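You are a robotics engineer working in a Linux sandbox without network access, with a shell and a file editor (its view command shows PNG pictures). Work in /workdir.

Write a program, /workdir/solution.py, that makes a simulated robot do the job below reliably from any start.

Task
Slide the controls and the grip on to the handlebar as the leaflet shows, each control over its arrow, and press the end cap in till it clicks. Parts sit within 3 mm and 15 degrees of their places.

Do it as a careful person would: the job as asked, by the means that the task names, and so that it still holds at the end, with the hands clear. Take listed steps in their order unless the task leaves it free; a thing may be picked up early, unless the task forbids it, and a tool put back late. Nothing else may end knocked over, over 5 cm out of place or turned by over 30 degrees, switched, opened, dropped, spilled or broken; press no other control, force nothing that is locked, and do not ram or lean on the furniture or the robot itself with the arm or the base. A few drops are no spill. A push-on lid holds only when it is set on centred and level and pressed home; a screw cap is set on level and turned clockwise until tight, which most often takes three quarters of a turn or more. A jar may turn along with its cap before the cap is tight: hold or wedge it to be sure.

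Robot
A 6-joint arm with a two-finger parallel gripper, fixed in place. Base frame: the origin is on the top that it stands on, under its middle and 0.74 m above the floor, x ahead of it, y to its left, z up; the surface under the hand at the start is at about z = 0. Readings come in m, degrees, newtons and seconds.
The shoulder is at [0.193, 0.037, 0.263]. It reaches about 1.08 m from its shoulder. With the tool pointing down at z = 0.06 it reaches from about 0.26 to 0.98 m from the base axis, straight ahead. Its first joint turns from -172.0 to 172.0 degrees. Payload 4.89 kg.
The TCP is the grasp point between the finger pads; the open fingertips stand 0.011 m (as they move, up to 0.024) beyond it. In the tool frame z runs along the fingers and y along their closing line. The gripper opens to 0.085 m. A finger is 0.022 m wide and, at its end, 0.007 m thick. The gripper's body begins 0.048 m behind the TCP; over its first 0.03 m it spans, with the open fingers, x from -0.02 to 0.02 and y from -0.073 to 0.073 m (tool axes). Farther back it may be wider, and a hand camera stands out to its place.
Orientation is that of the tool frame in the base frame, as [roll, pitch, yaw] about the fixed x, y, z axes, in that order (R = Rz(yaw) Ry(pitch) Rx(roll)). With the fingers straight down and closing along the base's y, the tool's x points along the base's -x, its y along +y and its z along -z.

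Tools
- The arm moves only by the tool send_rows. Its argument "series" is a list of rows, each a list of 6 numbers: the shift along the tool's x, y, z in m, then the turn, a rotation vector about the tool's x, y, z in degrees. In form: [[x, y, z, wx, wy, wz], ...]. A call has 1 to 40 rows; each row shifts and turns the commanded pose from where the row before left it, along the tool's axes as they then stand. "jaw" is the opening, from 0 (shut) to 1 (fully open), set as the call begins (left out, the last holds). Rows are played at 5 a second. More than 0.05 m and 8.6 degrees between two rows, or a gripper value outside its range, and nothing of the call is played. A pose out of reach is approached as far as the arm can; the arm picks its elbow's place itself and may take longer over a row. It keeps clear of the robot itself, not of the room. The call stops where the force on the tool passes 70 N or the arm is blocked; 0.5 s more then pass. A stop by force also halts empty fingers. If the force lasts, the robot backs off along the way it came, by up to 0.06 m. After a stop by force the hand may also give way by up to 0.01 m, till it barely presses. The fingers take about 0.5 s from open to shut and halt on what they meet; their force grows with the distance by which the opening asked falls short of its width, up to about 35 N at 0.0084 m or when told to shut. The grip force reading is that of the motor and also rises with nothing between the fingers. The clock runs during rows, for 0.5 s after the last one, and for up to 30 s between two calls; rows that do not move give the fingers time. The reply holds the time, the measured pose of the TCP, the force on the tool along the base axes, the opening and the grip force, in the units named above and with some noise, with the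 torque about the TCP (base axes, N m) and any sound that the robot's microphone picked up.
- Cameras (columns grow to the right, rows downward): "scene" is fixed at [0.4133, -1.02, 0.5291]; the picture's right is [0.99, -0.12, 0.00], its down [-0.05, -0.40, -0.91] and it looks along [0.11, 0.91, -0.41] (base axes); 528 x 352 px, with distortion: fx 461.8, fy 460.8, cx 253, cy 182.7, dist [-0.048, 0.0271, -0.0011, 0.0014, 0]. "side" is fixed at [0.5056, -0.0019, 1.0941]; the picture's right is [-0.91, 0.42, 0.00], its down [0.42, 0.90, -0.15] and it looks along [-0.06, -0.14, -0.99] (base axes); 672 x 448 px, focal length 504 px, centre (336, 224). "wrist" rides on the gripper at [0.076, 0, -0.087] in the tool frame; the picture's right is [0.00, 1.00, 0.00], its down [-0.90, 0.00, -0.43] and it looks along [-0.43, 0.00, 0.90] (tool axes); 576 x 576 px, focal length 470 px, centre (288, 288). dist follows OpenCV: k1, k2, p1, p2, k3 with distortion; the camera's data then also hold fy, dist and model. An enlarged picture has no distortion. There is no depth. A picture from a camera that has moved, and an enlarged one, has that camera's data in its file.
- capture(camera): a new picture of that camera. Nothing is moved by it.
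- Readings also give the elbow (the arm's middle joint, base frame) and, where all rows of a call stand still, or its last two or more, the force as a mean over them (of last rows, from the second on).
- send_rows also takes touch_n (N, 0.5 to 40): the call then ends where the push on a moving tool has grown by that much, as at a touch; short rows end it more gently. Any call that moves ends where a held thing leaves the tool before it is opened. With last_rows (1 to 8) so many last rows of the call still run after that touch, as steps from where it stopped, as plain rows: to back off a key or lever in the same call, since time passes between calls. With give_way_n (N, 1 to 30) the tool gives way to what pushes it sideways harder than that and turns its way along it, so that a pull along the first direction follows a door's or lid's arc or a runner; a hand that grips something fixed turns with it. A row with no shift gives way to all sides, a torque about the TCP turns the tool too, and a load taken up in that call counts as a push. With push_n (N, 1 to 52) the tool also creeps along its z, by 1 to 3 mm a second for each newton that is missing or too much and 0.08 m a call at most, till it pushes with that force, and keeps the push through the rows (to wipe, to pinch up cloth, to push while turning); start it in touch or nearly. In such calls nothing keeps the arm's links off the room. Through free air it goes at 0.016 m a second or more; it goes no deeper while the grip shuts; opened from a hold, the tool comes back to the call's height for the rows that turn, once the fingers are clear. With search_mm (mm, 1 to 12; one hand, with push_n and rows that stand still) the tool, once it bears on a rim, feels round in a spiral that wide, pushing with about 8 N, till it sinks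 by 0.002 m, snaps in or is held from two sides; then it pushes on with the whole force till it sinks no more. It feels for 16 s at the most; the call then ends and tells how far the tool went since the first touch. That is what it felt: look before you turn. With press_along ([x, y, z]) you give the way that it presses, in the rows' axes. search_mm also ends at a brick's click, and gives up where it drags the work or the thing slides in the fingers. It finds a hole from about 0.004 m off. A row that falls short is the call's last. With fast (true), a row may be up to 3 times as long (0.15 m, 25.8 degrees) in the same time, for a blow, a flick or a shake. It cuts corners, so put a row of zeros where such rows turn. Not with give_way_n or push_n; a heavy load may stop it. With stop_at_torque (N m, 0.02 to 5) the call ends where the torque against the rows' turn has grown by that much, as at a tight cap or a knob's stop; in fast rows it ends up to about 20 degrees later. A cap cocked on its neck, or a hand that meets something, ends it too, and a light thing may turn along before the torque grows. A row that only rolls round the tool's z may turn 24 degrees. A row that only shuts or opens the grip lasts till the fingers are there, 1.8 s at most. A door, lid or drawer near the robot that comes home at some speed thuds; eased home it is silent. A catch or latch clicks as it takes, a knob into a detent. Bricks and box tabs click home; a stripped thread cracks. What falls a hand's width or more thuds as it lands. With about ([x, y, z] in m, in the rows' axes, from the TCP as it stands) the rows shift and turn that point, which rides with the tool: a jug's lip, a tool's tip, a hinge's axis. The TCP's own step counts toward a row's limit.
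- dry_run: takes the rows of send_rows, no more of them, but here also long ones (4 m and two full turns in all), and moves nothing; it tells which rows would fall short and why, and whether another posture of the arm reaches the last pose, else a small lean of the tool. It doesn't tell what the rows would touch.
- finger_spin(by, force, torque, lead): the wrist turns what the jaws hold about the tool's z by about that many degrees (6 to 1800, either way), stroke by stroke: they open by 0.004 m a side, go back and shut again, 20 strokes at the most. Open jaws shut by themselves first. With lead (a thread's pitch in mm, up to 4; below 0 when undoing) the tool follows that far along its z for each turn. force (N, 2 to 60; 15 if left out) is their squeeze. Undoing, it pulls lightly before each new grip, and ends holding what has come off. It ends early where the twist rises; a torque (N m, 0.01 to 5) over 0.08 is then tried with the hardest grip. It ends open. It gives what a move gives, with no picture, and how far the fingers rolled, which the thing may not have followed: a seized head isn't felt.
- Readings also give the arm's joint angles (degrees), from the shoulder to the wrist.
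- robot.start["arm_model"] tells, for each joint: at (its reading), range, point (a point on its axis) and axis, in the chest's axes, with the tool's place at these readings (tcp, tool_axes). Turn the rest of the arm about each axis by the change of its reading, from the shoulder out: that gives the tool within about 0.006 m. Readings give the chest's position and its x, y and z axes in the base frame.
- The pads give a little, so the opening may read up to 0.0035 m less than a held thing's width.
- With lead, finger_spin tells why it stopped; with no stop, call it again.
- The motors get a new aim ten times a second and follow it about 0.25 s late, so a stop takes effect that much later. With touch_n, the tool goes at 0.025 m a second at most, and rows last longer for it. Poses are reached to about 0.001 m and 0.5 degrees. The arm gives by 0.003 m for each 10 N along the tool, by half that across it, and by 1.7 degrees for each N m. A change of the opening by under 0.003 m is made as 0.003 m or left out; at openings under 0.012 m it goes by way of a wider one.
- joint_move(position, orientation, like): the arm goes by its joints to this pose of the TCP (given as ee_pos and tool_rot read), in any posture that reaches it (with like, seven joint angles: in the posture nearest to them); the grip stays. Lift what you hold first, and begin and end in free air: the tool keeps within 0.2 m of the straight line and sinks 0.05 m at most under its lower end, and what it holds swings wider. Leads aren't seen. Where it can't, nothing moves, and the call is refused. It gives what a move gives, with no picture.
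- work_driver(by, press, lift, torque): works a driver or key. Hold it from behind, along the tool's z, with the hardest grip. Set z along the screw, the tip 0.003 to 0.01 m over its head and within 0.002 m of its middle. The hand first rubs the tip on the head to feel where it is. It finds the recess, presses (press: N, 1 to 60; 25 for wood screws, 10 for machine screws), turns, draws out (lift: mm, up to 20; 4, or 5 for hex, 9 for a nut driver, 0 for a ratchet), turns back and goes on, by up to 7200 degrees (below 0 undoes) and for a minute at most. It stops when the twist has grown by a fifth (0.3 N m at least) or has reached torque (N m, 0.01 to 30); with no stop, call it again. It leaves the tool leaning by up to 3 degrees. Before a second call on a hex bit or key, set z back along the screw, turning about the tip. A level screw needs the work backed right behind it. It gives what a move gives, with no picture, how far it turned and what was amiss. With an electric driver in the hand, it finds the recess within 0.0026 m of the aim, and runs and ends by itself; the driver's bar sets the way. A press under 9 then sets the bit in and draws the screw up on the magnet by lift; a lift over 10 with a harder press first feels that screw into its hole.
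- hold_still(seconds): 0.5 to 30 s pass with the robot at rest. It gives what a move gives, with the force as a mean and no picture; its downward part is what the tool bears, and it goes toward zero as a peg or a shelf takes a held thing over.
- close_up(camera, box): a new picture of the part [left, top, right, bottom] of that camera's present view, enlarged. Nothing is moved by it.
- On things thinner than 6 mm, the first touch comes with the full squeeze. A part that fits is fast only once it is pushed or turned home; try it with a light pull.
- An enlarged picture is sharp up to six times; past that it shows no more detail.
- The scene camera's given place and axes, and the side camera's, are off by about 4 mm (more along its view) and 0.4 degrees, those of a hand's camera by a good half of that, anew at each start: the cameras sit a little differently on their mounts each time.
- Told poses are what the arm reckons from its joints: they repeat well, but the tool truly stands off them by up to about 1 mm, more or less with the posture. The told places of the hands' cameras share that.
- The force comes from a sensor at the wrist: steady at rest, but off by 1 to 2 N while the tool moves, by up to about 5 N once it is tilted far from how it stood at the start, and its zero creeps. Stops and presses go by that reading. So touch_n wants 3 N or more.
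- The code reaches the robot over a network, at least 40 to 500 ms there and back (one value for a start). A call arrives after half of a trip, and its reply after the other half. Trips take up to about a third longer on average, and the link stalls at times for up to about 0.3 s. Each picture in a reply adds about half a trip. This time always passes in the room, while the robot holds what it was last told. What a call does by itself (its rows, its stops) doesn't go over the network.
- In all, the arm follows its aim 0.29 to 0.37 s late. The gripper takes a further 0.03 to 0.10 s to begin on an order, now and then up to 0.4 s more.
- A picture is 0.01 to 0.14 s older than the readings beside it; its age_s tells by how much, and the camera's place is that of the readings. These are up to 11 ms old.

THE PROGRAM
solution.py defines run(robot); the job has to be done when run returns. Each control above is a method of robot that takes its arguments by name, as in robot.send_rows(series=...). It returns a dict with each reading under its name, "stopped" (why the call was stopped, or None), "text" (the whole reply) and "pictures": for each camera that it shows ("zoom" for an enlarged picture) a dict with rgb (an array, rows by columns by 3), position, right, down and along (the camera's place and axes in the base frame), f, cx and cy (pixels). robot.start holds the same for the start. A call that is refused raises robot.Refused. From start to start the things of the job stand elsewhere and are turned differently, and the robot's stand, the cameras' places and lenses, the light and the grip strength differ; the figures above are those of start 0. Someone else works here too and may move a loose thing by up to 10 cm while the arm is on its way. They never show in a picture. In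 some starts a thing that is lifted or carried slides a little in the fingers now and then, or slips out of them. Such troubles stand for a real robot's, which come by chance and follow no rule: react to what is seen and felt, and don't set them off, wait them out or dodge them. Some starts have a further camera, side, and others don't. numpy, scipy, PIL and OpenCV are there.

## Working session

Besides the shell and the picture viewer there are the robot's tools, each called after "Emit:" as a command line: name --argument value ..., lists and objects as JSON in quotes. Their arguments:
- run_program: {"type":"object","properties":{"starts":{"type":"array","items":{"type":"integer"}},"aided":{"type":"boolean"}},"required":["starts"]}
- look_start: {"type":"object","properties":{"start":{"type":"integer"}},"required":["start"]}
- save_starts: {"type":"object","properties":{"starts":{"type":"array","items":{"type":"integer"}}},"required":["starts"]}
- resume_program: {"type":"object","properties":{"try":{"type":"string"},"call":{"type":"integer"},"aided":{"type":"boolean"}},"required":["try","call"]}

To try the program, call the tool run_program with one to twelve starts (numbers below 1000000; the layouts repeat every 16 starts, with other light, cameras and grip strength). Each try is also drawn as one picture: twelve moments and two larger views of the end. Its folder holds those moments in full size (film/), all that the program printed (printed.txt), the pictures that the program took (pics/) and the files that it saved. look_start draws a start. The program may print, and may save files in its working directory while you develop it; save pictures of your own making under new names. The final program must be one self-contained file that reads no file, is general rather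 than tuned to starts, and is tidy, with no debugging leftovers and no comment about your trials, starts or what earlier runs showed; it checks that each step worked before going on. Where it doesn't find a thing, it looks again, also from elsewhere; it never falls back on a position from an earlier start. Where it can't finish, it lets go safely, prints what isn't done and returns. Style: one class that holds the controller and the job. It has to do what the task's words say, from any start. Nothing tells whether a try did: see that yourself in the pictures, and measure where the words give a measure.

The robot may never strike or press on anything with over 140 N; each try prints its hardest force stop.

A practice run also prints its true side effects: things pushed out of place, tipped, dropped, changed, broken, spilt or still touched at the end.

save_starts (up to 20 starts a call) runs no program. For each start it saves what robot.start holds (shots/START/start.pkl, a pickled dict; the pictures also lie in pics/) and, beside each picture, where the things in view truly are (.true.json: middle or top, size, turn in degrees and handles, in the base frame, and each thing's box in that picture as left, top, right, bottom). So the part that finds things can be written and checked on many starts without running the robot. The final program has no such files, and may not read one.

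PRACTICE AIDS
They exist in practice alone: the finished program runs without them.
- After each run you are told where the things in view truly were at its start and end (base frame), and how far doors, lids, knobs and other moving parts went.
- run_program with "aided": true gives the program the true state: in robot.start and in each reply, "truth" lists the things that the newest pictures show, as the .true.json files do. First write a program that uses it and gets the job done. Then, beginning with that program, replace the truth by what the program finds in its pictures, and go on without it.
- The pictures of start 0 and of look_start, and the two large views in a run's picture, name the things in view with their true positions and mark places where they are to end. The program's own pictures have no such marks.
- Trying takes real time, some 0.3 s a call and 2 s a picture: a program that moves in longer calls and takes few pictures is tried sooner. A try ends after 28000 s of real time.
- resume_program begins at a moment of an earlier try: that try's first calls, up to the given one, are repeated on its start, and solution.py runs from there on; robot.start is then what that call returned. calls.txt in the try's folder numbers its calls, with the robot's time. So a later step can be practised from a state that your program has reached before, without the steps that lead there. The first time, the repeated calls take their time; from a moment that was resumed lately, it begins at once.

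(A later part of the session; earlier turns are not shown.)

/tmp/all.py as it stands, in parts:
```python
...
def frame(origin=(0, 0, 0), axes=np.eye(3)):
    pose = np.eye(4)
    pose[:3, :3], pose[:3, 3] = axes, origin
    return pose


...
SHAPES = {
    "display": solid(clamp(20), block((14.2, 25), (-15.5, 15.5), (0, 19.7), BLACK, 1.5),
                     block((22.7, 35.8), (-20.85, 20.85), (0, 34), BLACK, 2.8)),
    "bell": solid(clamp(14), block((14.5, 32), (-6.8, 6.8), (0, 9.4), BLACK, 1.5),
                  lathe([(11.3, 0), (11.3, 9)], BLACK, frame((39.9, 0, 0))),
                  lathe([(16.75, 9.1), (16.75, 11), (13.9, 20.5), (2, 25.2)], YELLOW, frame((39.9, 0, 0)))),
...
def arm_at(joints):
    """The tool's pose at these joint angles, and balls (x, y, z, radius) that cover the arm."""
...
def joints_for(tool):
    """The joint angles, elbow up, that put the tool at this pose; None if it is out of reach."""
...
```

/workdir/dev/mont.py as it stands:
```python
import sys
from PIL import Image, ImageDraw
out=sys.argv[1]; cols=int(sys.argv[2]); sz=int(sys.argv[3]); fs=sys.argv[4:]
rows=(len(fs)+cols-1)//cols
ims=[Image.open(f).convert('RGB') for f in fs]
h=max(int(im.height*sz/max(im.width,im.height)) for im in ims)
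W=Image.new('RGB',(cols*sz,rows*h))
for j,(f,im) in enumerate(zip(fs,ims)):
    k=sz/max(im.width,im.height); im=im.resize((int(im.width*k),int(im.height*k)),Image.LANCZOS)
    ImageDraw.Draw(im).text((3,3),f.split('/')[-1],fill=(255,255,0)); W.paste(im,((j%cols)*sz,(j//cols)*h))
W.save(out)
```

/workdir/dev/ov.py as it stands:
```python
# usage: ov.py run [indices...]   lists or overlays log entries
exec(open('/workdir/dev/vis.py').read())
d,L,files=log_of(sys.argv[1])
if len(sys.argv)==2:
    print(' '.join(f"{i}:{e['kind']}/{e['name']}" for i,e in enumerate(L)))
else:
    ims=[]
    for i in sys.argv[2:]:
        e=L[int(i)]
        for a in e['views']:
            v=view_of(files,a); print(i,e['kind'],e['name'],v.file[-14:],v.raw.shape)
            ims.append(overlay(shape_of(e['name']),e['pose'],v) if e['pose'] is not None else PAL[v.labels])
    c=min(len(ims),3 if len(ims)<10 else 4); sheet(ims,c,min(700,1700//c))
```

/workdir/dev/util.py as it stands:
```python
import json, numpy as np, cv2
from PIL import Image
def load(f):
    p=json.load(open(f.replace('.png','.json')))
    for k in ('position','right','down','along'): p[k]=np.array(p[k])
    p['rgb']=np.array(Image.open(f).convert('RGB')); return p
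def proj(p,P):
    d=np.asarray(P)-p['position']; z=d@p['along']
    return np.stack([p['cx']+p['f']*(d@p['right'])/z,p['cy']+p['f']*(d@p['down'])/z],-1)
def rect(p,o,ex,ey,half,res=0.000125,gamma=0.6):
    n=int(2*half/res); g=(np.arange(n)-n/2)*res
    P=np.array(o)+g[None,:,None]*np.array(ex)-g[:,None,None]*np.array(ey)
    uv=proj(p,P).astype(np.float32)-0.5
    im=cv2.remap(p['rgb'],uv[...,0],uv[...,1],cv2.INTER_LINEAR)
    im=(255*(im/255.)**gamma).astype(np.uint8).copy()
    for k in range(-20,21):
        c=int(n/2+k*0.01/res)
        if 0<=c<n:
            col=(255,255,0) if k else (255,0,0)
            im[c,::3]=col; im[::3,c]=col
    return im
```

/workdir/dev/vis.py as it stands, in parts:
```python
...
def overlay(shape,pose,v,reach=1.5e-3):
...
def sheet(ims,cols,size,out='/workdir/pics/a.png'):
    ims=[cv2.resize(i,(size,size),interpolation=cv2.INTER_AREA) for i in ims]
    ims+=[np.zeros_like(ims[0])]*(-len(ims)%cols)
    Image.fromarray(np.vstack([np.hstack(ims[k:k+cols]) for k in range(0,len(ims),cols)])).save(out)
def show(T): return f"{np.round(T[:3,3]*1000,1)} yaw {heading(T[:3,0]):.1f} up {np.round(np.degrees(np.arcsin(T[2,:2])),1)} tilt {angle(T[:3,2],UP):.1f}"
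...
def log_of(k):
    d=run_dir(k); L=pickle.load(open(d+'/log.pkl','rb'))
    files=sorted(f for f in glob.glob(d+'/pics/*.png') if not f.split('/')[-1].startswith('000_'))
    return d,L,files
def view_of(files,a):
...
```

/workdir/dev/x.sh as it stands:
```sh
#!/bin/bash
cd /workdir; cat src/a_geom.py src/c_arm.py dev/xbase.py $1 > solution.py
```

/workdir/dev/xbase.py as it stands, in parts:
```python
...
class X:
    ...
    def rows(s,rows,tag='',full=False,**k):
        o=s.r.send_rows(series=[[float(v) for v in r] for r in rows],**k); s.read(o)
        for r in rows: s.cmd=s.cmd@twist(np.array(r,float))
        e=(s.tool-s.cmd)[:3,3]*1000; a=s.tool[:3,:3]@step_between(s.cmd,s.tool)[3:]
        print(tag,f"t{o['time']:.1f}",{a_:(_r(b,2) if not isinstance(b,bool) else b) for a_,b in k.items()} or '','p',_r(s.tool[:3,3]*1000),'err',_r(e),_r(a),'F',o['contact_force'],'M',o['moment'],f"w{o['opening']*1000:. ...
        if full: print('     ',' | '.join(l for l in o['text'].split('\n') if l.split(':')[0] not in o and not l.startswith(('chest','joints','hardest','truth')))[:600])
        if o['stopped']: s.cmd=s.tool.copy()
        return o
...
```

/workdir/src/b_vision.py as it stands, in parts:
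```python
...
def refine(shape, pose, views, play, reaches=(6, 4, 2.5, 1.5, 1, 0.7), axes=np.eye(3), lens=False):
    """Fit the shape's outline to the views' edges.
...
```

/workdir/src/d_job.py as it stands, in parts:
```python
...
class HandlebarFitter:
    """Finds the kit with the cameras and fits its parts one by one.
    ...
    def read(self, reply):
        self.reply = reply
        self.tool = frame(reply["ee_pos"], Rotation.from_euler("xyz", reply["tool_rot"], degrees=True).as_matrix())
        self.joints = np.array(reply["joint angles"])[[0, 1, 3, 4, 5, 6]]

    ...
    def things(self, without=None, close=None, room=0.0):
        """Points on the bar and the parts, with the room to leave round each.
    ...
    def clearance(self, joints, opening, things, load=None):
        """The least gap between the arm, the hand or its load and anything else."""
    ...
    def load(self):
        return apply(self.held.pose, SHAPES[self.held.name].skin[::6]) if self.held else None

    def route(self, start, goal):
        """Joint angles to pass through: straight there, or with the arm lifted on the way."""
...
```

```bash
cd /workdir; head -c 17000 runs/014_start0/printed.txt | cut -c1-210
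```

```text
    #1 t4 n18  p[604.4, -143.2, 409.7] F[-0.8, -1.2, 0.4] w85.1   
    #3 t7 n6  p[569.7, -174.7, 242.2] F[-0.9, -0.1, 0.2] w85.1   
    #5 t11 n16  p[491.3, -201.9, 226.7] F[-0.4, 0.4, 0.1] w85.1   
    #7 t14 n12  p[523.8, -91.5, 226.5] F[-0.1, 0.1, -0.1] w85.1   
    #9 t18 n16  p[576.5, -155.6, 242.1] F[0.0, -0.1, -0.4] w85.1   
STAND [561.7, -160.5, 0.0] yaw -44.9 up [0.0, 0.0] tilt 0.0 fix [1.31, 1.97, 0.52, 0.08, -0.06, 0.06] white [156.5 149.5 135. ] {'name': 'handlebar stand', 'centre': [0.562, -0.159, 0.118], 'size': [0.146, 0.14
    #11 t20 n7  p[434.3, -70.2, 389.0] F[0.6, 0.1, -0.6] w85.1   
  SPOT collar 0.90 [723.5, -70.9, 0.0] yaw 0.0 up [0.0, 0.0] tilt 0.0 TRUE [722.0, -70.0] z[0.0, 10.0] yaw -142.0 tilt 0
  SPOT display 0.80 [336.2, -15.6, 9.0] yaw 0.0 up [0.0, 0.0] tilt 0.0 TRUE [334.5, -15.0] z[9.0, 43.0] yaw 0.0 tilt 0
  SPOT lever 0.78 [392.6, 53.2, 9.0] yaw 15.0 up [0.0, 0.0] tilt 0.0 TRUE [392.0, 54.9] z[9.0, 138.0] yaw 12.0 tilt 0
  spot time 0.5 pic 12
    #13 t24 n9  p[652.9, -331.5, 388.8] F[-0.7, -0.9, -0.8] w85.1   
  SPOT cap 0.92 [647.8, -235.0, 9.0] yaw 0.0 up [0.0, 0.0] tilt 0.0 TRUE [648.0, -233.0] z[9.0, 33.0] yaw 35.0 tilt 0
  SPOT bell 0.85 [598.0, -374.3, 9.0] yaw 105.0 up [0.0, 0.0] tilt 0.0 TRUE [599.3, -373.2] z[9.0, 35.0] yaw 107.0 tilt 0
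  SPOT grip 0.84 [828.3, -303.4, 9.0] yaw 0.0 up [0.0, 0.0] tilt 0.0 TRUE [828.0, -302.0] z[9.0, 99.0] yaw 147.0 tilt 0
  SPOT throttle 0.80 [716.4, -393.1, 9.0] yaw 165.0 up [0.0, 0.0] tilt 0.0 TRUE [716.5, -388.2] z[9.0, 31.0] yaw 172.0 tilt 0
  spot time 0.7 pic 14
    #15 t28 n15  p[341.7, -13.4, 217.2] F[0.2, 1.2, -0.4] w85.1   
  spot time 0.0 pic 16
    #18 t31 n8  p[341.2, 59.2, 146.5] F[-0.6, -0.1, 0.6] w85.1   
    #20 t34 n12  p[415.9, -16.0, 146.6] F[-0.7, 1.1, -0.5] w85.1   
LOCATE display merit 0.86 share 0.69 [333.9, -15.8, 9.4] yaw 0.6 up [0.0, 0.0] tilt 0.0 TRUE [334.5, -15.0] z[9.0, 43.0] yaw 0.0 tilt 0 (0.9s)
PLAN display cost -11.2 lean 45 az 0 w 41.8 open 51 q [-18.0, 30.0, 123.0, 110.0, 103.0, -13.0] direct (2.5s)
    #22 t40 n4 {'jaw': 0.6} p[415.8, -15.9, 146.6] F[-0.5, 1.4, -0.2] w51.2   
    #23 t45 n26  p[371.6, -15.8, 98.8] F[-1.7, 1.3, -0.2] w51.2   
    #25 t47 n2  p[371.8, -15.9, 75.3] F[-1.0, 1.6, -0.4] w51.2   
    #26 t49 n10 {'touch_n': 6.0} p[371.2, -16.0, 39.1] F[-0.8, 1.8, 0.2] w51.2   
    #27 t51 n4 {'jaw': 0.0} p[371.3, -15.9, 39.5] F[-1.3, 1.7, 0.1] w41.9   
  TAKE share [0.6] shift [-0.4, 0.0, 0.0] w 0.0419
    #28 t53 n5  p[370.6, -15.7, 89.3] F[-1.1, 1.4, -0.5] w41.9   
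  HOLD display change [1.2, -1.5, 2.2, -0.2, -1.1, -0.0] shares [0.87] in tool [6.0, -0.9, 45.6] axis -0.1 [334.0, -17.0, 61.4] yaw 0.4 up [1.0, -0.1] tilt 1.0 TRUE [333.5, -16.0] z[59.0, 93.0] yaw 0.0 tilt 0
    #30 t58 n19  p[488.9, -170.1, 273.8] F[-0.4, -0.5, -0.4] w0.0 STOP stopped in row 19: the held thing left the tool; the commanded pose is HEARD thud 
display: the arm didn't arrive (stopped in row 19: the held thing left the tool; the commanded pose is now the measured one)
    #31 t60 n6  p[452.1, -22.0, 389.6] F[0.6, 0.1, -1.0] w0.0   
  SPOT display 0.65 [514.7, -147.1, 22.0] yaw -135.0 up [0.0, 0.0] tilt 0.0 TRUE [513.3, -145.7] z[23.0, 57.0] yaw -135.0 tilt 0
  spot time 0.1 pic 32
    #33 t62 n6  p[511.5, -149.5, 229.7] F[0.3, -0.4, -0.6] w0.0   
  spot time 0.0 pic 34
    #36 t66 n12  p[487.4, -82.3, 170.9] F[-0.8, -0.2, 0.4] w0.0   
    #38 t69 n13  p[434.1, -173.0, 171.2] F[0.3, -0.8, 0.0] w0.0   
LOCATE display merit 0.62 share 0.66 [512.4, -147.1, 23.2] yaw -134.7 up [0.0, -0.0] tilt 0.0 TRUE [513.3, -145.7] z[23.0, 57.0] yaw -135.0 tilt 0 (1.2s)
PLAN display cost -11.2 lean 45 az -0 w 41.8 open 58 q [-62.0, 30.0, 136.0, 149.0, 48.0, 66.0] direct (2.1s)
    #40 t74 n4 {'jaw': 0.68} p[434.1, -172.9, 171.1] F[0.4, -0.7, 0.1] w58.1   
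    #41 t79 n20  p[455.9, -203.8, 95.8] F[0.2, -1.2, -0.8] w58.1   
    #43 t80 n2  p[468.3, -192.2, 78.5] F[-0.6, -1.6, -0.5] w58.1   
    #44 t83 n10 {'touch_n': 6.0} p[485.7, -173.5, 53.2] F[-0.5, -1.4, -0.3] w58.1   
    #45 t84 n4 {'jaw': 0.0} p[485.8, -173.6, 53.4] F[-0.4, -1.6, -0.3] w41.9   
  TAKE share [0.7] shift [0.2, 0.8, 0.0] w 0.0419
    #46 t86 n6  p[485.3, -173.4, 103.0] F[0.2, -1.3, -1.5] w41.9   
  HOLD display change [-0.9, -0.7, 2.5, 0.5, -1.3, -0.1] shares [0.84] in tool [7.9, -0.9, 47.2] axis -0.5 [512.0, -144.8, 75.3] yaw -134.1 up [1.1, 0.4] tilt 1.2 TRUE [513.2, -144.6] z[73.0, 107.0] yaw -134.0 
    #48 t88 n6  p[486.8, -172.1, 273.2] F[0.3, -1.1, -0.9] w41.9   
  BAR moved [-0.37, 0.64] share 1.0
  HOLD display change [-0.1, -0.1, -0.1, -0.2, 0.2, -0.1] shares [0.82] in tool [7.9, -0.9, 47.4] axis -0.3 [514.1, -143.2, 246.1] yaw -135.1 up [-0.1, -0.4] tilt 0.4 TRUE [515.3, -143.7] z[243.0, 278.0] yaw -1
    #51 t90 n3  p[534.0, -189.0, 273.3] F[-0.1, -0.8, -1.0] w41.9   
    #52 t91 n3  p[534.0, -188.9, 273.3] F[-0.4, -0.7, -0.7] w41.9   
  MOUNT cost 1.1 drop 0 lean 46 az -90 q [-58.0, 30.0, 129.0, 145.0, 46.0, 71.0]
    #53 t93 n3  p[533.9, -189.2, 256.4] F[0.0, -1.2, -0.8] w41.9   
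    #54 t95 n15 {'touch_n': 3.5} p[534.0, -188.0, 253.3] F[0.3, -0.4, -1.4] w41.9 STOP stopped in row 8: touch; the commanded pose now lies on the row's line  
    #55 t96 n11 {'touch_n': 3.5} p[534.4, -188.2, 251.4] F[0.0, -0.8, -1.3] w41.9 STOP stopped in row 6: touch; the commanded pose now lies on the row's line  
    #56 t99 n8 {'touch_n': 3.5} p[534.3, -188.2, 247.1] F[0.1, -0.1, -1.6] w41.9 STOP stopped in row 8: touch; the commanded pose now lies on the row's line  
  THREAD True [-0.3, 0.5, 220.0] yaw -89.8 up [-0.0, 0.1] tilt 0.1
    #57 t102 n11 {'touch_n': 5.0} p[534.4, -188.0, 216.6] F[0.4, 2.0, 0.2] w41.9   
    #58 t105 n11 {'touch_n': 5.0} p[534.4, -187.9, 186.2] F[0.5, -0.7, -1.1] w41.9   
    #59 t108 n11 {'touch_n': 5.0} p[534.0, -187.5, 156.0] F[0.0, -1.0, -0.9] w41.9   
    #60 t110 n11 {'touch_n': 5.0} p[534.0, -187.6, 125.8] F[0.8, -1.5, -1.3] w41.9   
    #61 t113 n11 {'touch_n': 5.0} p[533.7, -187.3, 95.7] F[3.8, -1.7, 0.1] w41.9   
    #62 t115 n6 {'touch_n': 5.0} p[533.9, -187.6, 78.9] F[0.2, -0.8, 1.6] w41.9   
    #63 t116 n5 {'touch_n': 4.0} p[533.8, -187.7, 78.9] F[0.1, -1.0, 0.5] w41.9 STOP stopped in row 4: touch; the commanded pose now lies on the row's line  
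    #64 t118 n4 {'touch_n': 4.0} p[533.9, -187.7, 79.0] F[0.2, -1.4, 0.1] w41.9 STOP stopped in row 4: touch; the commanded pose now lies on the row's line  
    #65 t119 n4 {'jaw': 0.59} p[534.0, -187.7, 79.0] F[0.1, -1.3, -0.9] w50.8   
    #66 t122 n7  p[503.3, -219.3, 120.6] F[0.4, -0.8, -1.3] w50.8   
    #67 t127 n24  p[477.4, -245.6, 182.1] F[-0.4, -0.1, -1.0] w50.8   
SEAT display share 1.00 [0.8, 0.5, -0.1] yaw -0.2 up [-0.3, 0.0] tilt 0.3 TRUE [562.3, -159.7] z[49.0, 84.0] yaw -135.0 tilt 1 stand {'centre': [0.562, -0.159, 0.118], 'yaw': -45.0, 'tilt': 0}
    #69 t130 n11  p[594.7, -360.0, 212.6] F[-1.2, 0.5, 0.1] w50.8   
  spot time 0.0 pic 70
    #72 t133 n9  p[556.6, -422.1, 142.8] F[0.5, 0.0, -0.8] w50.8   
    #74 t137 n13  p[529.2, -321.1, 142.7] F[-0.4, -0.6, -0.1] w50.8   
LOCATE bell merit 0.83 share 0.80 [597.9, -374.2, 9.3] yaw 107.0 up [-0.0, 0.0] tilt 0.0 TRUE [599.3, -373.2] z[9.0, 35.0] yaw 107.0 tilt 0 (0.2s)
PLAN bell cost -4.7 lean 52 az 142 w 30.8 open 47 q [-61.0, 55.0, 76.0, 92.0, 53.0, 36.0] direct (5.8s)
    #76 t144 n4 {'jaw': 0.55} p[529.2, -321.1, 142.6] F[-0.5, -0.7, 0.1] w46.9   
    #77 t148 n15  p[577.2, -429.0, 70.5] F[0.0, -0.6, -1.2] w46.9   
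    #79 t149 n2  p[584.2, -409.6, 56.0] F[0.2, -0.8, -0.7] w46.9   
    #80 t152 n10 {'touch_n': 6.0} p[594.5, -383.7, 34.2] F[-0.1, -1.4, -0.6] w46.9   
    #81 t154 n4 {'jaw': 0.0} p[594.4, -383.9, 34.2] F[0.0, -1.3, -0.9] w30.7   
  TAKE share [0.78] shift [-0.2, 0.7, -0.0] w 0.0307
    #82 t156 n6  p[594.4, -383.4, 84.3] F[0.1, -1.1, -1.4] w30.7   
  HOLD bell change [1.5, -1.1, 1.0, -2.8, -2.7, -2.6] shares [0.85] in tool [-11.2, -0.7, 24.8] axis -0.5 [598.3, -371.2, 60.3] yaw 104.3 up [2.8, -2.7] tilt 3.9 TRUE [598.4, -372.5] z[58.0, 87.0] yaw 104.0 til
    #84 t158 n7  p[555.9, -219.9, 271.1] F[0.4, 0.2, -2.0] w30.7   
  BAR moved [-0.51, -0.06] share 1.0
  HOLD bell change [-0.3, 0.3, 0.8, 0.9, 1.0, -0.2] shares [0.86] in tool [-10.9, -0.9, 23.9] axis -0.4 [553.0, -209.6, 247.1] yaw 134.9 up [-1.1, 1.1] tilt 1.6 TRUE [553.7, -209.7] z[244.0, 273.0] yaw 135.0 ti
    #87 t160 n3  p[564.2, -171.6, 269.9] F[-0.4, 0.0, -0.5] w30.7   
    #88 t161 n3  p[564.0, -171.6, 270.1] F[-0.2, 0.0, -0.8] w30.7   
  MOUNT cost 5.9 drop 14 lean 50 az -35 q [-45.0, 40.0, 94.0, 89.0, 64.0, 24.0]
    #89 t162 n3  p[564.0, -171.4, 252.7] F[0.3, 0.1, -1.1] w30.7   
    #90 t164 n15 {'touch_n': 3.5} p[563.8, -171.0, 249.9] F[0.1, 0.9, -0.7] w30.7 STOP stopped in row 9: touch; the commanded pose now lies on the row's line  
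    #91 t166 n11 {'touch_n': 3.5} p[563.8, -171.2, 250.1] F[0.2, 1.0, 0.1] w30.7 STOP stopped in row 3: touch; the commanded pose now lies on the row's line  
    #92 t167 n11 {'touch_n': 3.5} p[563.8, -171.2, 250.1] F[0.2, 1.1, -0.1] w30.7 STOP stopped in row 3: touch; the commanded pose now lies on the row's line  
    #93 t168 n1  p[565.2, -171.1, 252.4] F[-0.5, 0.2, -1.4] w30.7   
    #94 t170 n15 {'touch_n': 3.5} p[564.9, -170.8, 249.8] F[-0.7, 0.5, -0.3] w30.7 STOP stopped in row 8: touch; the commanded pose now lies on the row's line  
    #95 t171 n11 {'touch_n': 3.5} p[565.0, -170.9, 249.9] F[-0.7, 0.6, -0.2] w30.7 STOP stopped in row 3: touch; the commanded pose now lies on the row's line  
    #96 t172 n11 {'touch_n': 3.5} p[565.2, -170.6, 249.8] F[-0.4, 0.5, -0.4] w30.7 STOP stopped in row 3: touch; the commanded pose now lies on the row's line  
    #97 t173 n1  p[563.0, -171.7, 253.0] F[0.3, 0.5, -1.2] w30.7   
    #98 t175 n15 {'touch_n': 3.5} p[563.1, -171.2, 250.9] F[0.5, 0.9, -0.3] w30.7 STOP stopped in row 6: touch; the commanded pose now lies on the row's line  
    #99 t176 n12 {'touch_n': 3.5} p[562.9, -170.8, 250.7] F[0.8, 1.0, -0.2] w30.7 STOP stopped in row 3: touch; the commanded pose now lies on the row's line  
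    #100 t177 n12 {'touch_n': 3.5} p[563.0, -171.1, 250.8] F[1.3, 0.9, -0.4] w30.7 STOP stopped in row 4: touch; the commanded pose now lies on the row's line  
    #101 t178 n1  p[563.2, -170.3, 252.7] F[0.4, 0.7, -1.4] w30.7   
    #102 t180 n15 {'touch_n': 3.5} p[563.8, -170.2, 249.3] F[0.4, -0.1, -1.8] w30.7 STOP stopped in row 9: touch; the commanded pose now lies on the row's line  
    #103 t183 n10 {'touch_n': 3.5} p[563.6, -170.3, 245.8] F[0.8, 0.4, -1.6] w30.7 STOP stopped in row 8: touch; the commanded pose now lies on the row's line  
    #104 t184 n5 {'touch_n': 3.5} p[563.7, -170.3, 242.9] F[0.1, 0.4, -1.4] w30.7   
  THREAD True [-0.5, 0.4, 219.2] yaw -179.8 up [0.1, -0.1] tilt 0.2
    #105 t187 n11 {'touch_n': 5.0} p[563.5, -170.3, 212.4] F[3.3, 0.0, -0.3] w30.7   
    #106 t190 n11 {'touch_n': 5.0} p[564.1, -169.9, 182.2] F[-0.2, -0.8, -1.5] w30.7   
    #107 t193 n11 {'touch_n': 5.0} p[564.1, -170.3, 152.9] F[0.0, 0.0, -1.2] w30.7   
    #108 t196 n11 {'touch_n': 5.0} p[564.0, -169.9, 122.3] F[0.2, 0.3, -1.5] w30.7   
    #109 t197 n5 {'touch_n': 5.0} p[564.0, -170.0, 110.6] F[0.2, -2.4, -0.3] w30.7   
    #110 t199 n5 {'touch_n': 4.0} p[563.6, -169.9, 106.0] F[2.3, -0.8, -1.1] w30.7   
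    #111 t201 n4 {'jaw': 0.46} p[563.7, -169.0, 106.1] F[0.2, 0.0, -1.3] w39.6   
    #112 t203 n7  p[571.9, -215.0, 144.2] F[-0.1, 0.4, -1.5] w39.6   
    #113 t208 n23  p[467.7, -67.4, 196.9] F[-1.4, -0.8, 0.5] w39.6   
SEAT bell share 1.00 [-0.1, 0.1, 1.8] yaw 0.1 up [-0.0, 0.1] tilt 0.1 TRUE [562.2, -159.3] z[66.0, 97.0] yaw 137.0 tilt 4 stand {'centre': [0.562, -0.159, 0.118], 'yaw': -45.0, 'tilt': 0}
    #115 t212 n11  p[408.5, 63.0, 210.4] F[0.2, -0.2, -0.9] w39.6   
  spot time 0.0 pic 116
    #118 t214 n9  p[427.3, 129.8, 139.1] F[-1.8, 0.0, 0.6] w39.6   
    #120 t221 n29  p[408.2, -16.7, 139.3] F[0.0, 0.4, -0.7] w39.6   
LOCATE lever merit 0.83 share 0.70 [391.8, 51.8, 8.9] yaw 12.1 up [-0.0, -0.0] tilt 0.0 TRUE [391.0, 54.9] z[9.0, 138.0] yaw 12.0 tilt 0 (0.3s)
PLAN lever cost -19.5 lean 45 az -92 w 10.4 open 26 q [-34.0, 20.0, 132.0, 117.0, 59.0, 33.0] RESTAGE (6.9s)
    #122 t230 n4 {'jaw': 0.31} p[408.1, -16.6, 139.3] F[0.1, 0.4, -0.5] w25.7   
    #123 t236 n27  p[452.0, 11.6, 131.4] F[0.0, 0.8, -0.7] w25.7   
    #125 t238 n2  p[448.9, 27.9, 114.5] F[0.1, 0.1, -1.0] w25.7   
    #126 t240 n10 {'touch_n': 6.0} p[444.9, 53.5, 88.8] F[0.1, 0.4, -0.9] w25.7   
    #127 t242 n4 {'jaw': 0.0} p[444.9, 53.4, 88.9] F[0.5, 0.5, -0.6] w11.9   
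  TAKE share [0.72] shift [-0.4, 0.1, 0.0] w 0.0119
    #128 t244 n6  p[444.3, 53.6, 139.2] F[-0.4, 0.1, -2.4] w11.9   
  HOLD lever change [-2.0, 1.7, 2.2, 1.1, 1.3, 0.0] shares [0.94] in tool [-45.2, -57.8, 61.5] axis 3.7 [388.4, 53.3, 61.5] yaw 12.2 up [-1.3, 1.0] tilt 1.7 TRUE [389.0, 54.9] z[59.0, 189.0] yaw 12.0 tilt 1
    #130 t246 n5  p[483.6, 37.3, 137.3] F[-1.0, 1.0, -1.8] w11.9   
    #131 t247 n4  p[483.9, 36.2, 100.5] F[-0.4, 1.1, -1.7] w11.9   
    #132 t250 n13 {'touch_n': 3.5} p[484.1, 36.6, 90.2] F[0.2, 0.7, -0.6] w11.9 STOP stopped in row 12: touch; the commanded pose now lies on the row's lin  
    #133 t252 n4 {'jaw': 0.24} p[484.1, 36.6, 90.2] F[-0.1, 0.8, -0.9] w19.5   
    #134 t254 n7  p[508.3, 2.8, 134.3] F[-1.1, 1.0, -1.1] w19.5   
    #135 t257 n13  p[444.9, 23.0, 209.9] F[-0.4, 1.1, -0.4] w19.5   
  spot time 0.0 pic 136
    #138 t260 n8  p[396.3, 76.0, 147.3] F[-0.7, -0.8, -0.1] w19.5   
    #140 t264 n16  p[522.3, 42.8, 147.2] F[-1.7, 0.4, -0.2] w19.5   
LOCATE lever merit 0.60 share 0.13 [444.8, 2.9, 17.2] yaw 45.2 up [5.4, -75.4] tilt 76.5 TRUE [498.3, -7.2] z[-2.0, 48.0] yaw -50.0 tilt 91 (0.2s)
lever: its outline doesn't fit
    #142 t268 n11  p[400.5, -111.3, 380.8] F[0.0, -0.5, -1.1] w19.5   
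  SPOT lever 0.63 [450.2, -0.2, 24.3] yaw 45.0 up [0.0, 84.3] tilt 84.3 TRUE [498.3, -7.2] z[-2.0, 48.0] yaw -50.0 tilt 91
  spot time 0.6 pic 143
    #144 t270 n6  p[470.4, 7.8, 218.3] F[-0.1, -0.6, -0.1] w19.5   
  spot time 0.0 pic 145
    #147 t274 n11  p[417.0, 58.3, 148.4] F[-1.1, -0.4, 0.1] w19.5   
    #149 t278 n16  p[542.1, 26.1, 148.9] F[-1.3, 0.9, -0.5] w19.5   
LOCATE lever merit 0.73 share 0.82 [449.5, -0.8, 25.4] yaw 47.1 up [-7.9, 82.1] tilt 90.1 TRUE [498.3, -7.2] z[-2.0, 48.0] yaw -50.0 tilt 91 (0.5s)
PLAN lever cost -11.5 lean 24 az 91 w 10.4 open 26 q [-19.0, 33.0, 111.0, 121.0, 87.0, 27.0] RESTAGE (6.0s)
    #151 t286 n4 {'jaw': 0.31} p[542.0, 26.2, 148.9] F[-1.0, 1.1, -0.3] w25.7   
    #152 t290 n16  p[563.3, -23.3, 94.6] F[-0.7, 1.5, -0.4] w25.7   
    #154 t291 n2  p[554.1, -18.6, 72.2] F[-0.1, 0.6, -0.2] w25.7   
    #155 t294 n10 {'touch_n': 6.0} p[541.4, -12.2, 39.7] F[0.0, 0.6, -0.1] w25.7   
    #156 t296 n4 {'jaw': 0.0} p[541.6, -12.1, 39.8] F[0.7, 1.1, 0.1] w10.6   
  TAKE share [0.75] shift [-0.3, -0.0, 0.1] w 0.0106
    #157 t297 n5  p[541.2, -12.6, 89.9] F[-0.4, 1.2, -1.8] w10.6   
  HOLD lever change [-1.5, -1.1, -0.2, 8.4, 0.0, 5.8] shares [0.69, 0.3, 0.68, 0.7, 0.58, 0.0, 0.53, 0.07, 0.53] in tool [58.8, -56.7, 49.5] axis 2.8 [447.5, -2.3, 74.5] yaw 46.6 up [-2.1, 81.2] tilt 98.5 TRUE 
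    #159 t303 n22  p[524.1, -329.1, 92.0] F[-0.3, 1.0, -1.2] w10.6   
    #160 t305 n4  p[524.2, -328.9, 54.3] F[-0.3, 0.3, -1.2] w10.6   
    #161 t308 n13 {'touch_n': 3.5} p[523.7, -330.0, 41.8] F[-0.4, 0.9, -1.2] w10.6   
    #162 t310 n4 {'jaw': 0.24} p[523.7, -328.9, 41.5] F[-0.5, 1.1, -0.5] w20.5   
    #163 t312 n7  p[545.5, -338.4, 97.8] F[-0.7, 1.2, -0.8] w20.5   
    #164 t313 n5  p[446.0, -315.1, 217.9] F[-0.3, 1.0, -1.0] w20.5   
  spot time 0.0 pic 165
    #167 t316 n7  p[371.9, -322.8, 138.1] F[0.0, -0.8, -0.3] w20.5   
    #169 t319 n12  p[446.5, -397.4, 138.1] F[0.1, 0.3, -0.9] w20.5   
LOCATE lever merit 0.66 share 0.63 [445.1, -341.2, 16.0] yaw 51.8 up [-8.0, -82.0] tilt 89.8 TRUE [479.0, -331.4] z[-11.0, 39.0] yaw -46.0 tilt 91 (0.2s)
PLAN lever cost -19.3 lean -23 az -91 w 10.4 open 26 q [-52.0, 37.0, 147.0, 206.0, 91.0, -18.0] RESTAGE (5.0s)
    #171 t326 n4 {'jaw': 0.31} p[446.5, -397.3, 138.0] F[0.2, 0.1, -1.2] w26.4   
    #172 t331 n20  p[405.0, -232.2, 85.3] F[-0.6, -0.8, -0.2] w26.4   
    #174 t332 n2  p[411.9, -240.9, 63.1] F[-1.1, -0.4, 0.0] w26.4   
    #175 t335 n10 {'touch_n': 6.0} p[420.9, -253.3, 30.5] F[-1.5, -0.3, -0.1] w26.4   
    #176 t336 n4 {'jaw': 0.0} p[420.1, -253.1, 30.6] F[-1.3, -0.3, -0.1] w0.0   
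    #177 t338 n4 {'jaw': 0.31} p[420.1, -253.1, 30.6] F[-1.5, -0.2, 0.1] w26.1   
    #178 t340 n4  p[405.8, -232.3, 85.1] F[-0.8, -0.8, -0.5] w26.1   
  TAKE share [0.7] shift  w 0.0261
lever: the fingers didn't shut on it
    #179 t343 n12  p[444.8, -324.0, 202.9] F[-0.6, 0.5, -0.7] w26.1   
  spot time 0.0 pic 180
    #182 t345 n6  p[411.6, -387.0, 138.9] F[0.4, 0.4, -1.2] w26.1   
    #184 t348 n12  p[384.6, -285.2, 138.3] F[-0.3, -1.1, -0.4] w26.1   
LOCATE l
```

View /workdir/runs/014_start0/film.png

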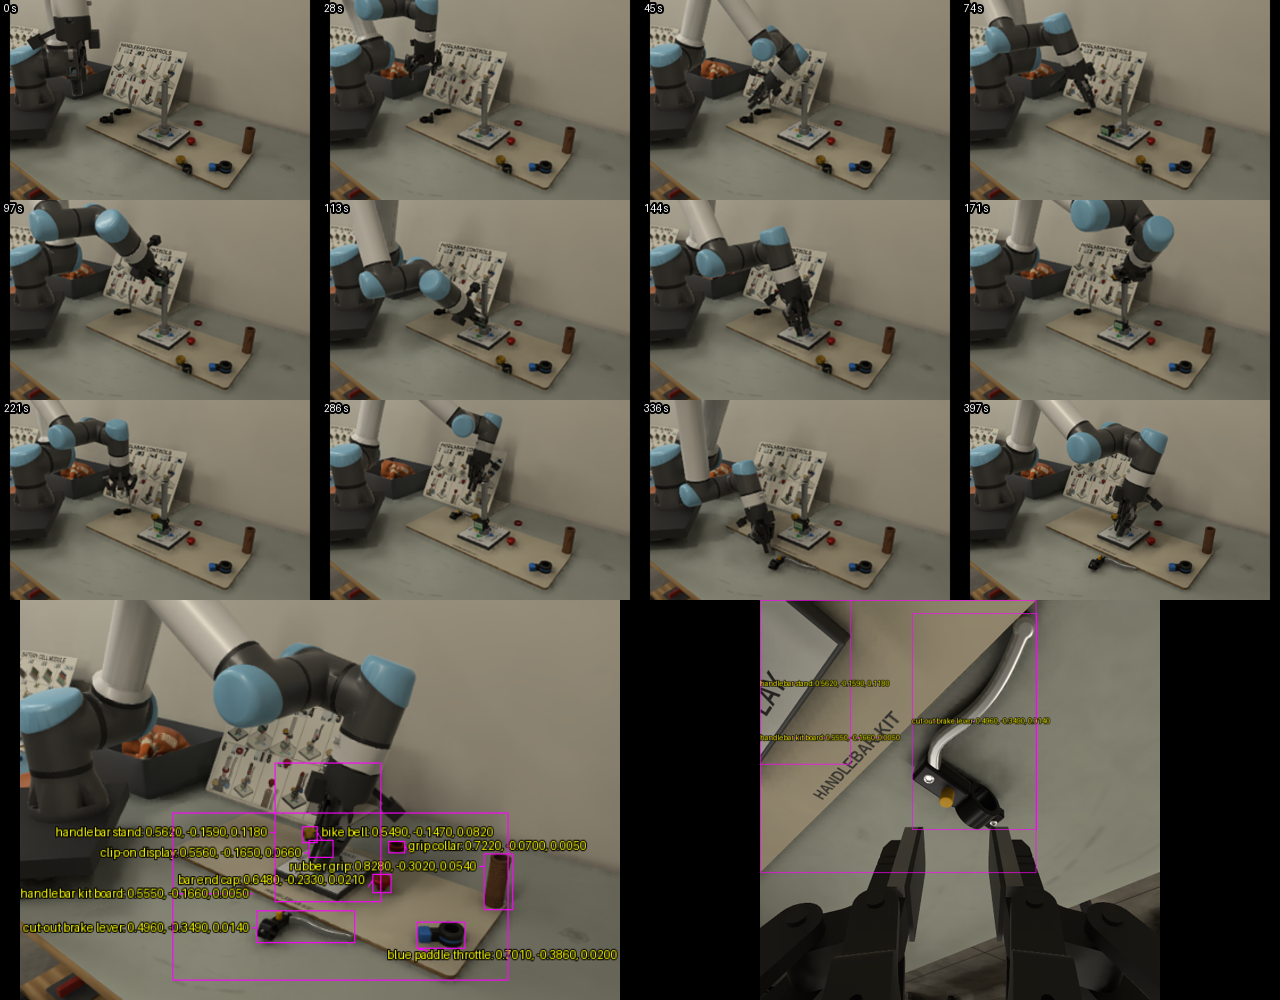

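```bash
cd /workdir; sed -n 128,140p runs/014_start0/calls.txt | cut -c1-200; cat > dev/x3.py <<'EOF'
def run(robot):
    x=X(robot)
    def snap(tag):
        o=robot.close_up(camera='scene',box=[170,130,290,230])
        for t in o['truth']:
            if 'lever' in t['name']: print('   T',tag,t['centre'],t['foot_top_z'],t['yaw'],t['tilt'])
    snap('touch'); robot.capture(camera='wrist')
    x.rows([[0]*6]*4,jaw=0.24); snap('open'); robot.capture(camera='wrist')
    for k in range(4):
        x.rows([[0,0,-0.008,0,0,0]]*2); snap('back')
    robot.capture(camera='wrist')
EOF
bash dev/x.sh dev/x3.py
```

```text
128 243.9 s send_rows
129 243.9 s close_up
130 245.8 s send_rows
131 247.2 s send_rows
132 250.2 s send_rows
133 251.9 s send_rows
134 253.9 s send_rows
135 257.4 s send_rows
136 257.4 s capture
137 257.6 s close_up
138 260.2 s send_rows
139 260.3 s close_up
140 264.3 s send_rows
```

Emit:
resume_program --try "runs/014_start0" --call 132 --aided true

```text
start 0: the program ran to its end; ended at 257 s after 14 calls; force stops 0; side effects: none; picture: runs/015_start0/film.png
truly, at the start (base frame, m): clip-on display middle [0.342, -0.015, 0.026], turned 90.0 degrees; bike bell middle [0.594, -0.356, 0.022], turned -163.0 degrees; cut-out brake lever middle [0.416, 0.06, 0.073], turned 102.0 degrees; blue paddle throttle middle [0.701, -0.386, 0.02], turned -98.0 degrees; grip collar middle [0.722, -0.07, 0.005], turned -52.0 degrees; rubber grip middle [0.828, -0.302, 0.054], turned -123.0 degrees; bar end cap middle [0.648, -0.233, 0.021], turned 125.0 degrees
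truly, at the end (base frame, m): clip-on display middle [0.556, -0.165, 0.066], turned -45.0 degrees; bike bell middle [0.549, -0.147, 0.082], turned -133.0 degrees; cut-out brake lever middle [0.455, 0.028, 0.073], turned 131.0 degrees; blue paddle throttle middle [0.701, -0.386, 0.02], turned -98.0 degrees; grip collar middle [0.722, -0.07, 0.005], turned -52.0 degrees; rubber grip middle [0.828, -0.302, 0.054], turned -123.0 degrees; bar end cap middle [0.648, -0.233, 0.021], turned 125.0 degrees; handlebar stand middle [0.562, -0.159, 0.118], turned -45.0 degrees; handlebar kit board middle [0.555, -0.166, 0.005], turned -45.0 degrees; handlebar leaflet middle [0.524, 0.22, 0.133], turned -46.0 degrees
   T touch [0.454, 0.028, 0.074] [0.009, 0.139] 130.0 1
 t252.1 {'jaw': 0.24} p [484.0, 36.5, 89.8] err [0.0, 0.0, 0.0] [0.0, -0.1, -0.1] F [0.1, 0.7, -0.8] M [0.0, 0.06, 0.11] w20.8  
   T open [0.455, 0.028, 0.073] [0.009, 0.138] 131.0 0
 t253.5  p [490.3, 26.9, 101.7] err [-0.3, -0.6, 0.5] [0.0, 0.0, -0.0] F [-0.6, 1.2, -1.1] M [-0.05, 0.01, 0.09] w20.8  
   T back [0.455, 0.028, 0.073] [0.009, 0.138] 131.0 0
 t254.6  p [497.2, 18.7, 113.1] err [-0.1, 0.2, 0.4] [0.0, -0.1, -0.1] F [-0.7, 1.0, -1.2] M [-0.04, 0.0, 0.03] w20.8  
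   T back [0.455, 0.028, 0.073] [0.009, 0.138] 131.0 0
 t255.8  p [503.4, 9.5, 124.9] err [-0.5, 0.0, 0.8] [0.0, -0.1, -0.1] F [-0.9, 1.3, -1.2] M [-0.06, 0.01, 0.05] w20.8  
   T back [0.455, 0.028, 0.073] [0.009, 0.138] 131.0 0
 t256.9  p [509.9, 0.4, 136.5] err [-0.6, -0.1, 0.9] [0.0, -0.1, -0.1] F [-0.4, 0.8, -1.2] M [0.0, 0.03, 0.05] w20.8  
   T back [0.455, 0.028, 0.073] [0.009, 0.138] 131.0 0
```

```bash
cd /workdir; cat > dev/t13.py <<'EOF'
exec(open('/workdir/dev/vis.py').read())
d,L,files=log_of(14)
e=[e for e in L if e['kind']=='survey' and e['views'][0]['n']==136][0]
class R: pass
r=R(); r.start=pickle.load(open('shots/0/start.pkl','rb')); h=HandlebarFitter(r)
h.kit,h.stand,h.loose,h.fitted=e['kit'],e['stand'],e['loose'],e['fitted']; h.jaw=0.02
print(show(h.loose['lever']))
goal=e['views'][0]['tool']
hold=[e for e in L if e['kind']=='hold' and e['name']=='lever'][0]
hp=inv(hold['views'][0]['tool'])@hold['pose']
tool=h.loose['lever']@inv(hp); print(show(tool)); start=tool@frame((0,0,-0.06)); print(show(start))
way=h.route(joints_for(start),joints_for(goal)); print(np.round(way))
T=h.things()
for a,b in zip(way,way[1:]):
  for j in np.linspace(a,b,13): print(np.round(arm_at(j)[0][:3,3]*1000), round(h.clearance(j,0.02,T)*1000,1))
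EOF
python3 dev/t13.py; python3 dev/mont.py 2>&1 | head -3; ls runs/014_start0/pics | sed -n 40,60p
```

```text
[436.6  10.6   9. ] yaw 40.0 up [0. 0.] tilt 0.0
[483.7  36.8  88.2] yaw 133.5 up [43.9  3.7] tilt 135.9
[508.3   3.1 131.3] yaw 133.5 up [43.9  3.7] tilt 135.9
[[-27.  27. 107.  93.  72.  14.]
 [-27.  17.  93.  69.  72.  14.]
 [-14.   1. 123. 109.  94. -14.]]
[508.   3. 131.] 17.2
[512.   1. 144.] 21.4
[515.  -0. 157.] 25.0
[517.  -2. 170.] 25.0
[520.  -3. 184.] 25.0
[522.  -4. 197.] 25.0
[523.  -5. 211.] 25.0
[524.  -5. 225.] 25.0
[525.  -6. 239.] 25.0
[525.  -6. 253.] 25.0
[525.  -6. 268.] 25.0
[525.  -5. 282.] 25.0
[524.  -5. 297.] 25.0
[524.  -5. 297.] 25.0
[517.  -1. 287.] 25.0
[510.   3. 278.] 25.0
[503.   6. 270.] 25.0
[496.   9. 261.] 25.0
[490.  12. 253.] 25.0
[483.  14. 246.] 25.0
[477.  16. 239.] 25.0
[470.  18. 232.] 25.0
[464.  20. 226.] 25.0
[458.  21. 220.] 25.0
[451.  22. 214.] 25.0
[445.  23. 210.] 25.0
Traceback (most recent call last):
  File "/workdir/dev/mont.py", line 3, in <module>
    out=sys.argv[1]; cols=int(sys.argv[2]); sz=int(sys.argv[3]); fs=sys.argv[4:]
047_zoom.png
049_zoom.json
049_zoom.png
053_zoom.json
053_zoom.png
060_zoom.json
060_zoom.png
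062_zoom.json
062_zoom.png
063_zoom.json
063_zoom.png
088_zoom.json
088_zoom.png
090_wrist.json
090_wrist.png
091_zoom.json
091_zoom.png
093_zoom.json
093_zoom.png
096_zoom.json
096_zoom.png
```

```bash
cd /workdir; python3 dev/ov.py 14; python3 - <<'EOF'
exec(open('/workdir/dev/vis.py').read())
d,L,files=log_of(14)
ims=[]
for e in L:
    for a in e['views']:
        if a['n'] in (129,136,137,139,141,143): v=view_of(files,a); print(a['n'],v.file); ims.append(np.clip(v.raw*1.4,0,255).astype(np.uint8))
sheet(ims,3,500)
EOF
```

```text
0:stand/stand 1:survey/ 2:survey/ 3:survey/ 4:locate/display 5:near/display 6:hold/display 7:survey/ 8:survey/ 9:locate/display 10:near/display 11:hold/display 12:bar/bore 13:hold/display 14:seat/display 15:survey/ 16:locate/bell 17:near/bell 18:hold/bell 19:bar/bore 20:hold/bell 21:seat/bell 22:survey/ 23:locate/lever 24:near/lever 25:hold/lever 26:survey/ 27:locate/lever 28:survey/ 29:survey/ 30:locate/lever 31:near/lever 32:hold/lever 33:survey/ 34:locate/lever 35:near/lever 36:survey/ 37:locate/lever 38:survey/ 39:survey/ 40:survey/ 41:survey/ 42:locate/lever 43:survey/ 44:locate/lever 45:survey/ 46:locate/lever
129 /workdir/runs/014_start0/pics/159_zoom.png
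136 /workdir/runs/014_start0/pics/167_wrist.png
137 /workdir/runs/014_start0/pics/168_zoom.png
139 /workdir/runs/014_start0/pics/170_zoom.png
141 /workdir/runs/014_start0/pics/173_zoom.png
143 /workdir/runs/014_start0/pics/175_wrist.png
```

View /workdir/pics/a.png

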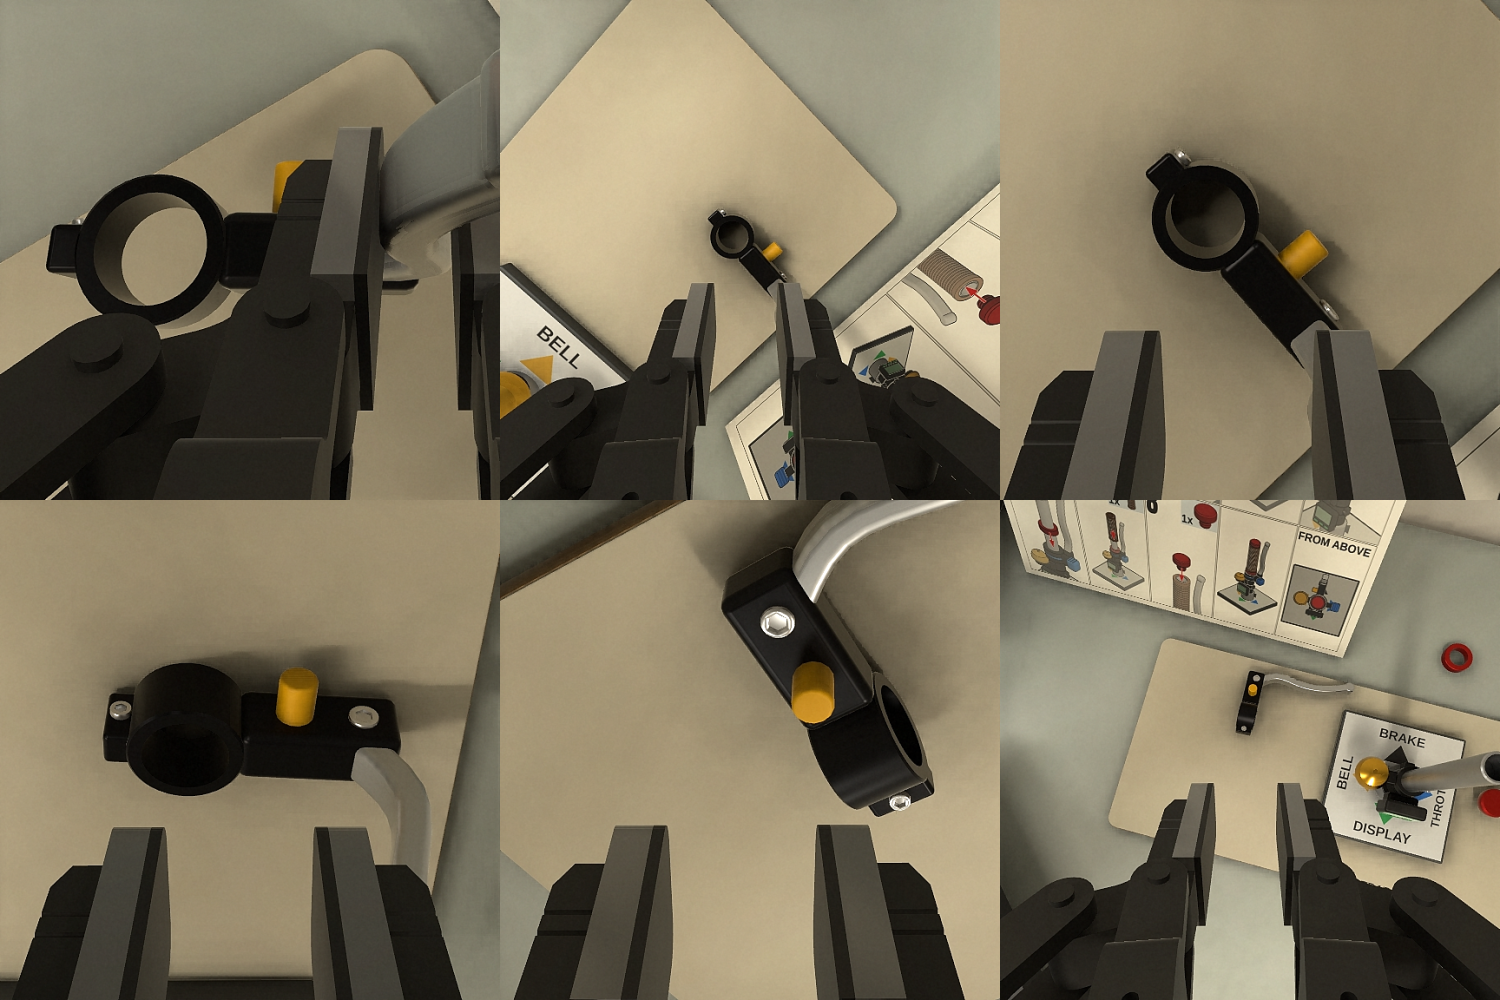

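```bash
cd /workdir; python3 - <<'EOF'
exec(open('/workdir/dev/vis.py').read())
d,L,files=log_of(14)
ims=[]
for i in (6,18,25):
    e=L[i]; v=view_of(files,e['views'][0])
    ims.append(overlay(SHAPES[e['name']],e['pose'],v))
for i in (9,):
    e=L[i]
    for a in e['views']: v=view_of(files,a); ims.append(overlay(SHAPES[e['name']],e['pose'],v))
sheet(ims,3,560)
for i,e in enumerate(L):
    if e['kind']=='locate' and e['share']>0.6:
        vs=[view_of(files,a) for a in e['views']]; sh=SHAPES[e['name']]
        p,s,_=refine(sh,e['pose'],vs,(9,9,9,5,5,5),(1.5,1,.7))
        out=[]
        for v in vs:
            q,s1,_=refine(sh,p,[v],(9,9,9,.01,.01,.01),(1.5,1,.7)); out.append(round(float((q-p)[:3,3]@v.pose[:3,2]*1000),1))
        print(e['name'],show(p),round(s,2),'single view depth minus triangulated',out)
EOF
```

```text
display [334.  -15.8   9.3] yaw 0.6 up [0.3 0.1] tilt 0.3 0.67 single view depth minus triangulated [-1.3, -0.3, -0.2]
display [ 512.3 -147.1   23.2] yaw -134.8 up [ 0.1 -0.3] tilt 0.3 0.67 single view depth minus triangulated [-1.7, -1.0, -1.1]
bell [ 597.9 -374.3    9.5] yaw 106.8 up [-0.6 -0.2] tilt 0.7 0.82 single view depth minus triangulated [-1.0, -0.3, -1.4]
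lever [391.9  51.6   9. ] yaw 12.2 up [ 0.6 -0.8] tilt 1.0 0.77 single view depth minus triangulated [-1.1, 0.6, 1.7]
lever [449.5  -0.8  25.4] yaw 47.1 up [-7.9 82.1] tilt 90.1 0.84 single view depth minus triangulated [-0.9, 0.5, 1.0]
lever [ 445.1 -341.2   16. ] yaw 51.8 up [ -8. -82.] tilt 89.9 0.79 single view depth minus triangulated [-1.2, 1.6, 1.9]
lever [ 429.6 -328.8   16.1] yaw 51.2 up [-8.2 81.8] tilt 89.5 0.88 single view depth minus triangulated [-1.4, 2.7, 5.0]
lever [ 429.6 -328.6   16.7] yaw 50.9 up [-7.6 82.3] tilt 91.2 0.7 single view depth minus triangulated [-0.3, 0.2, 4.8]
lever [ 429.8 -328.7   16.4] yaw 51.2 up [-7.8 82.2] tilt 90.2 0.77 single view depth minus triangulated [-1.3, 3.4, 4.8]
```

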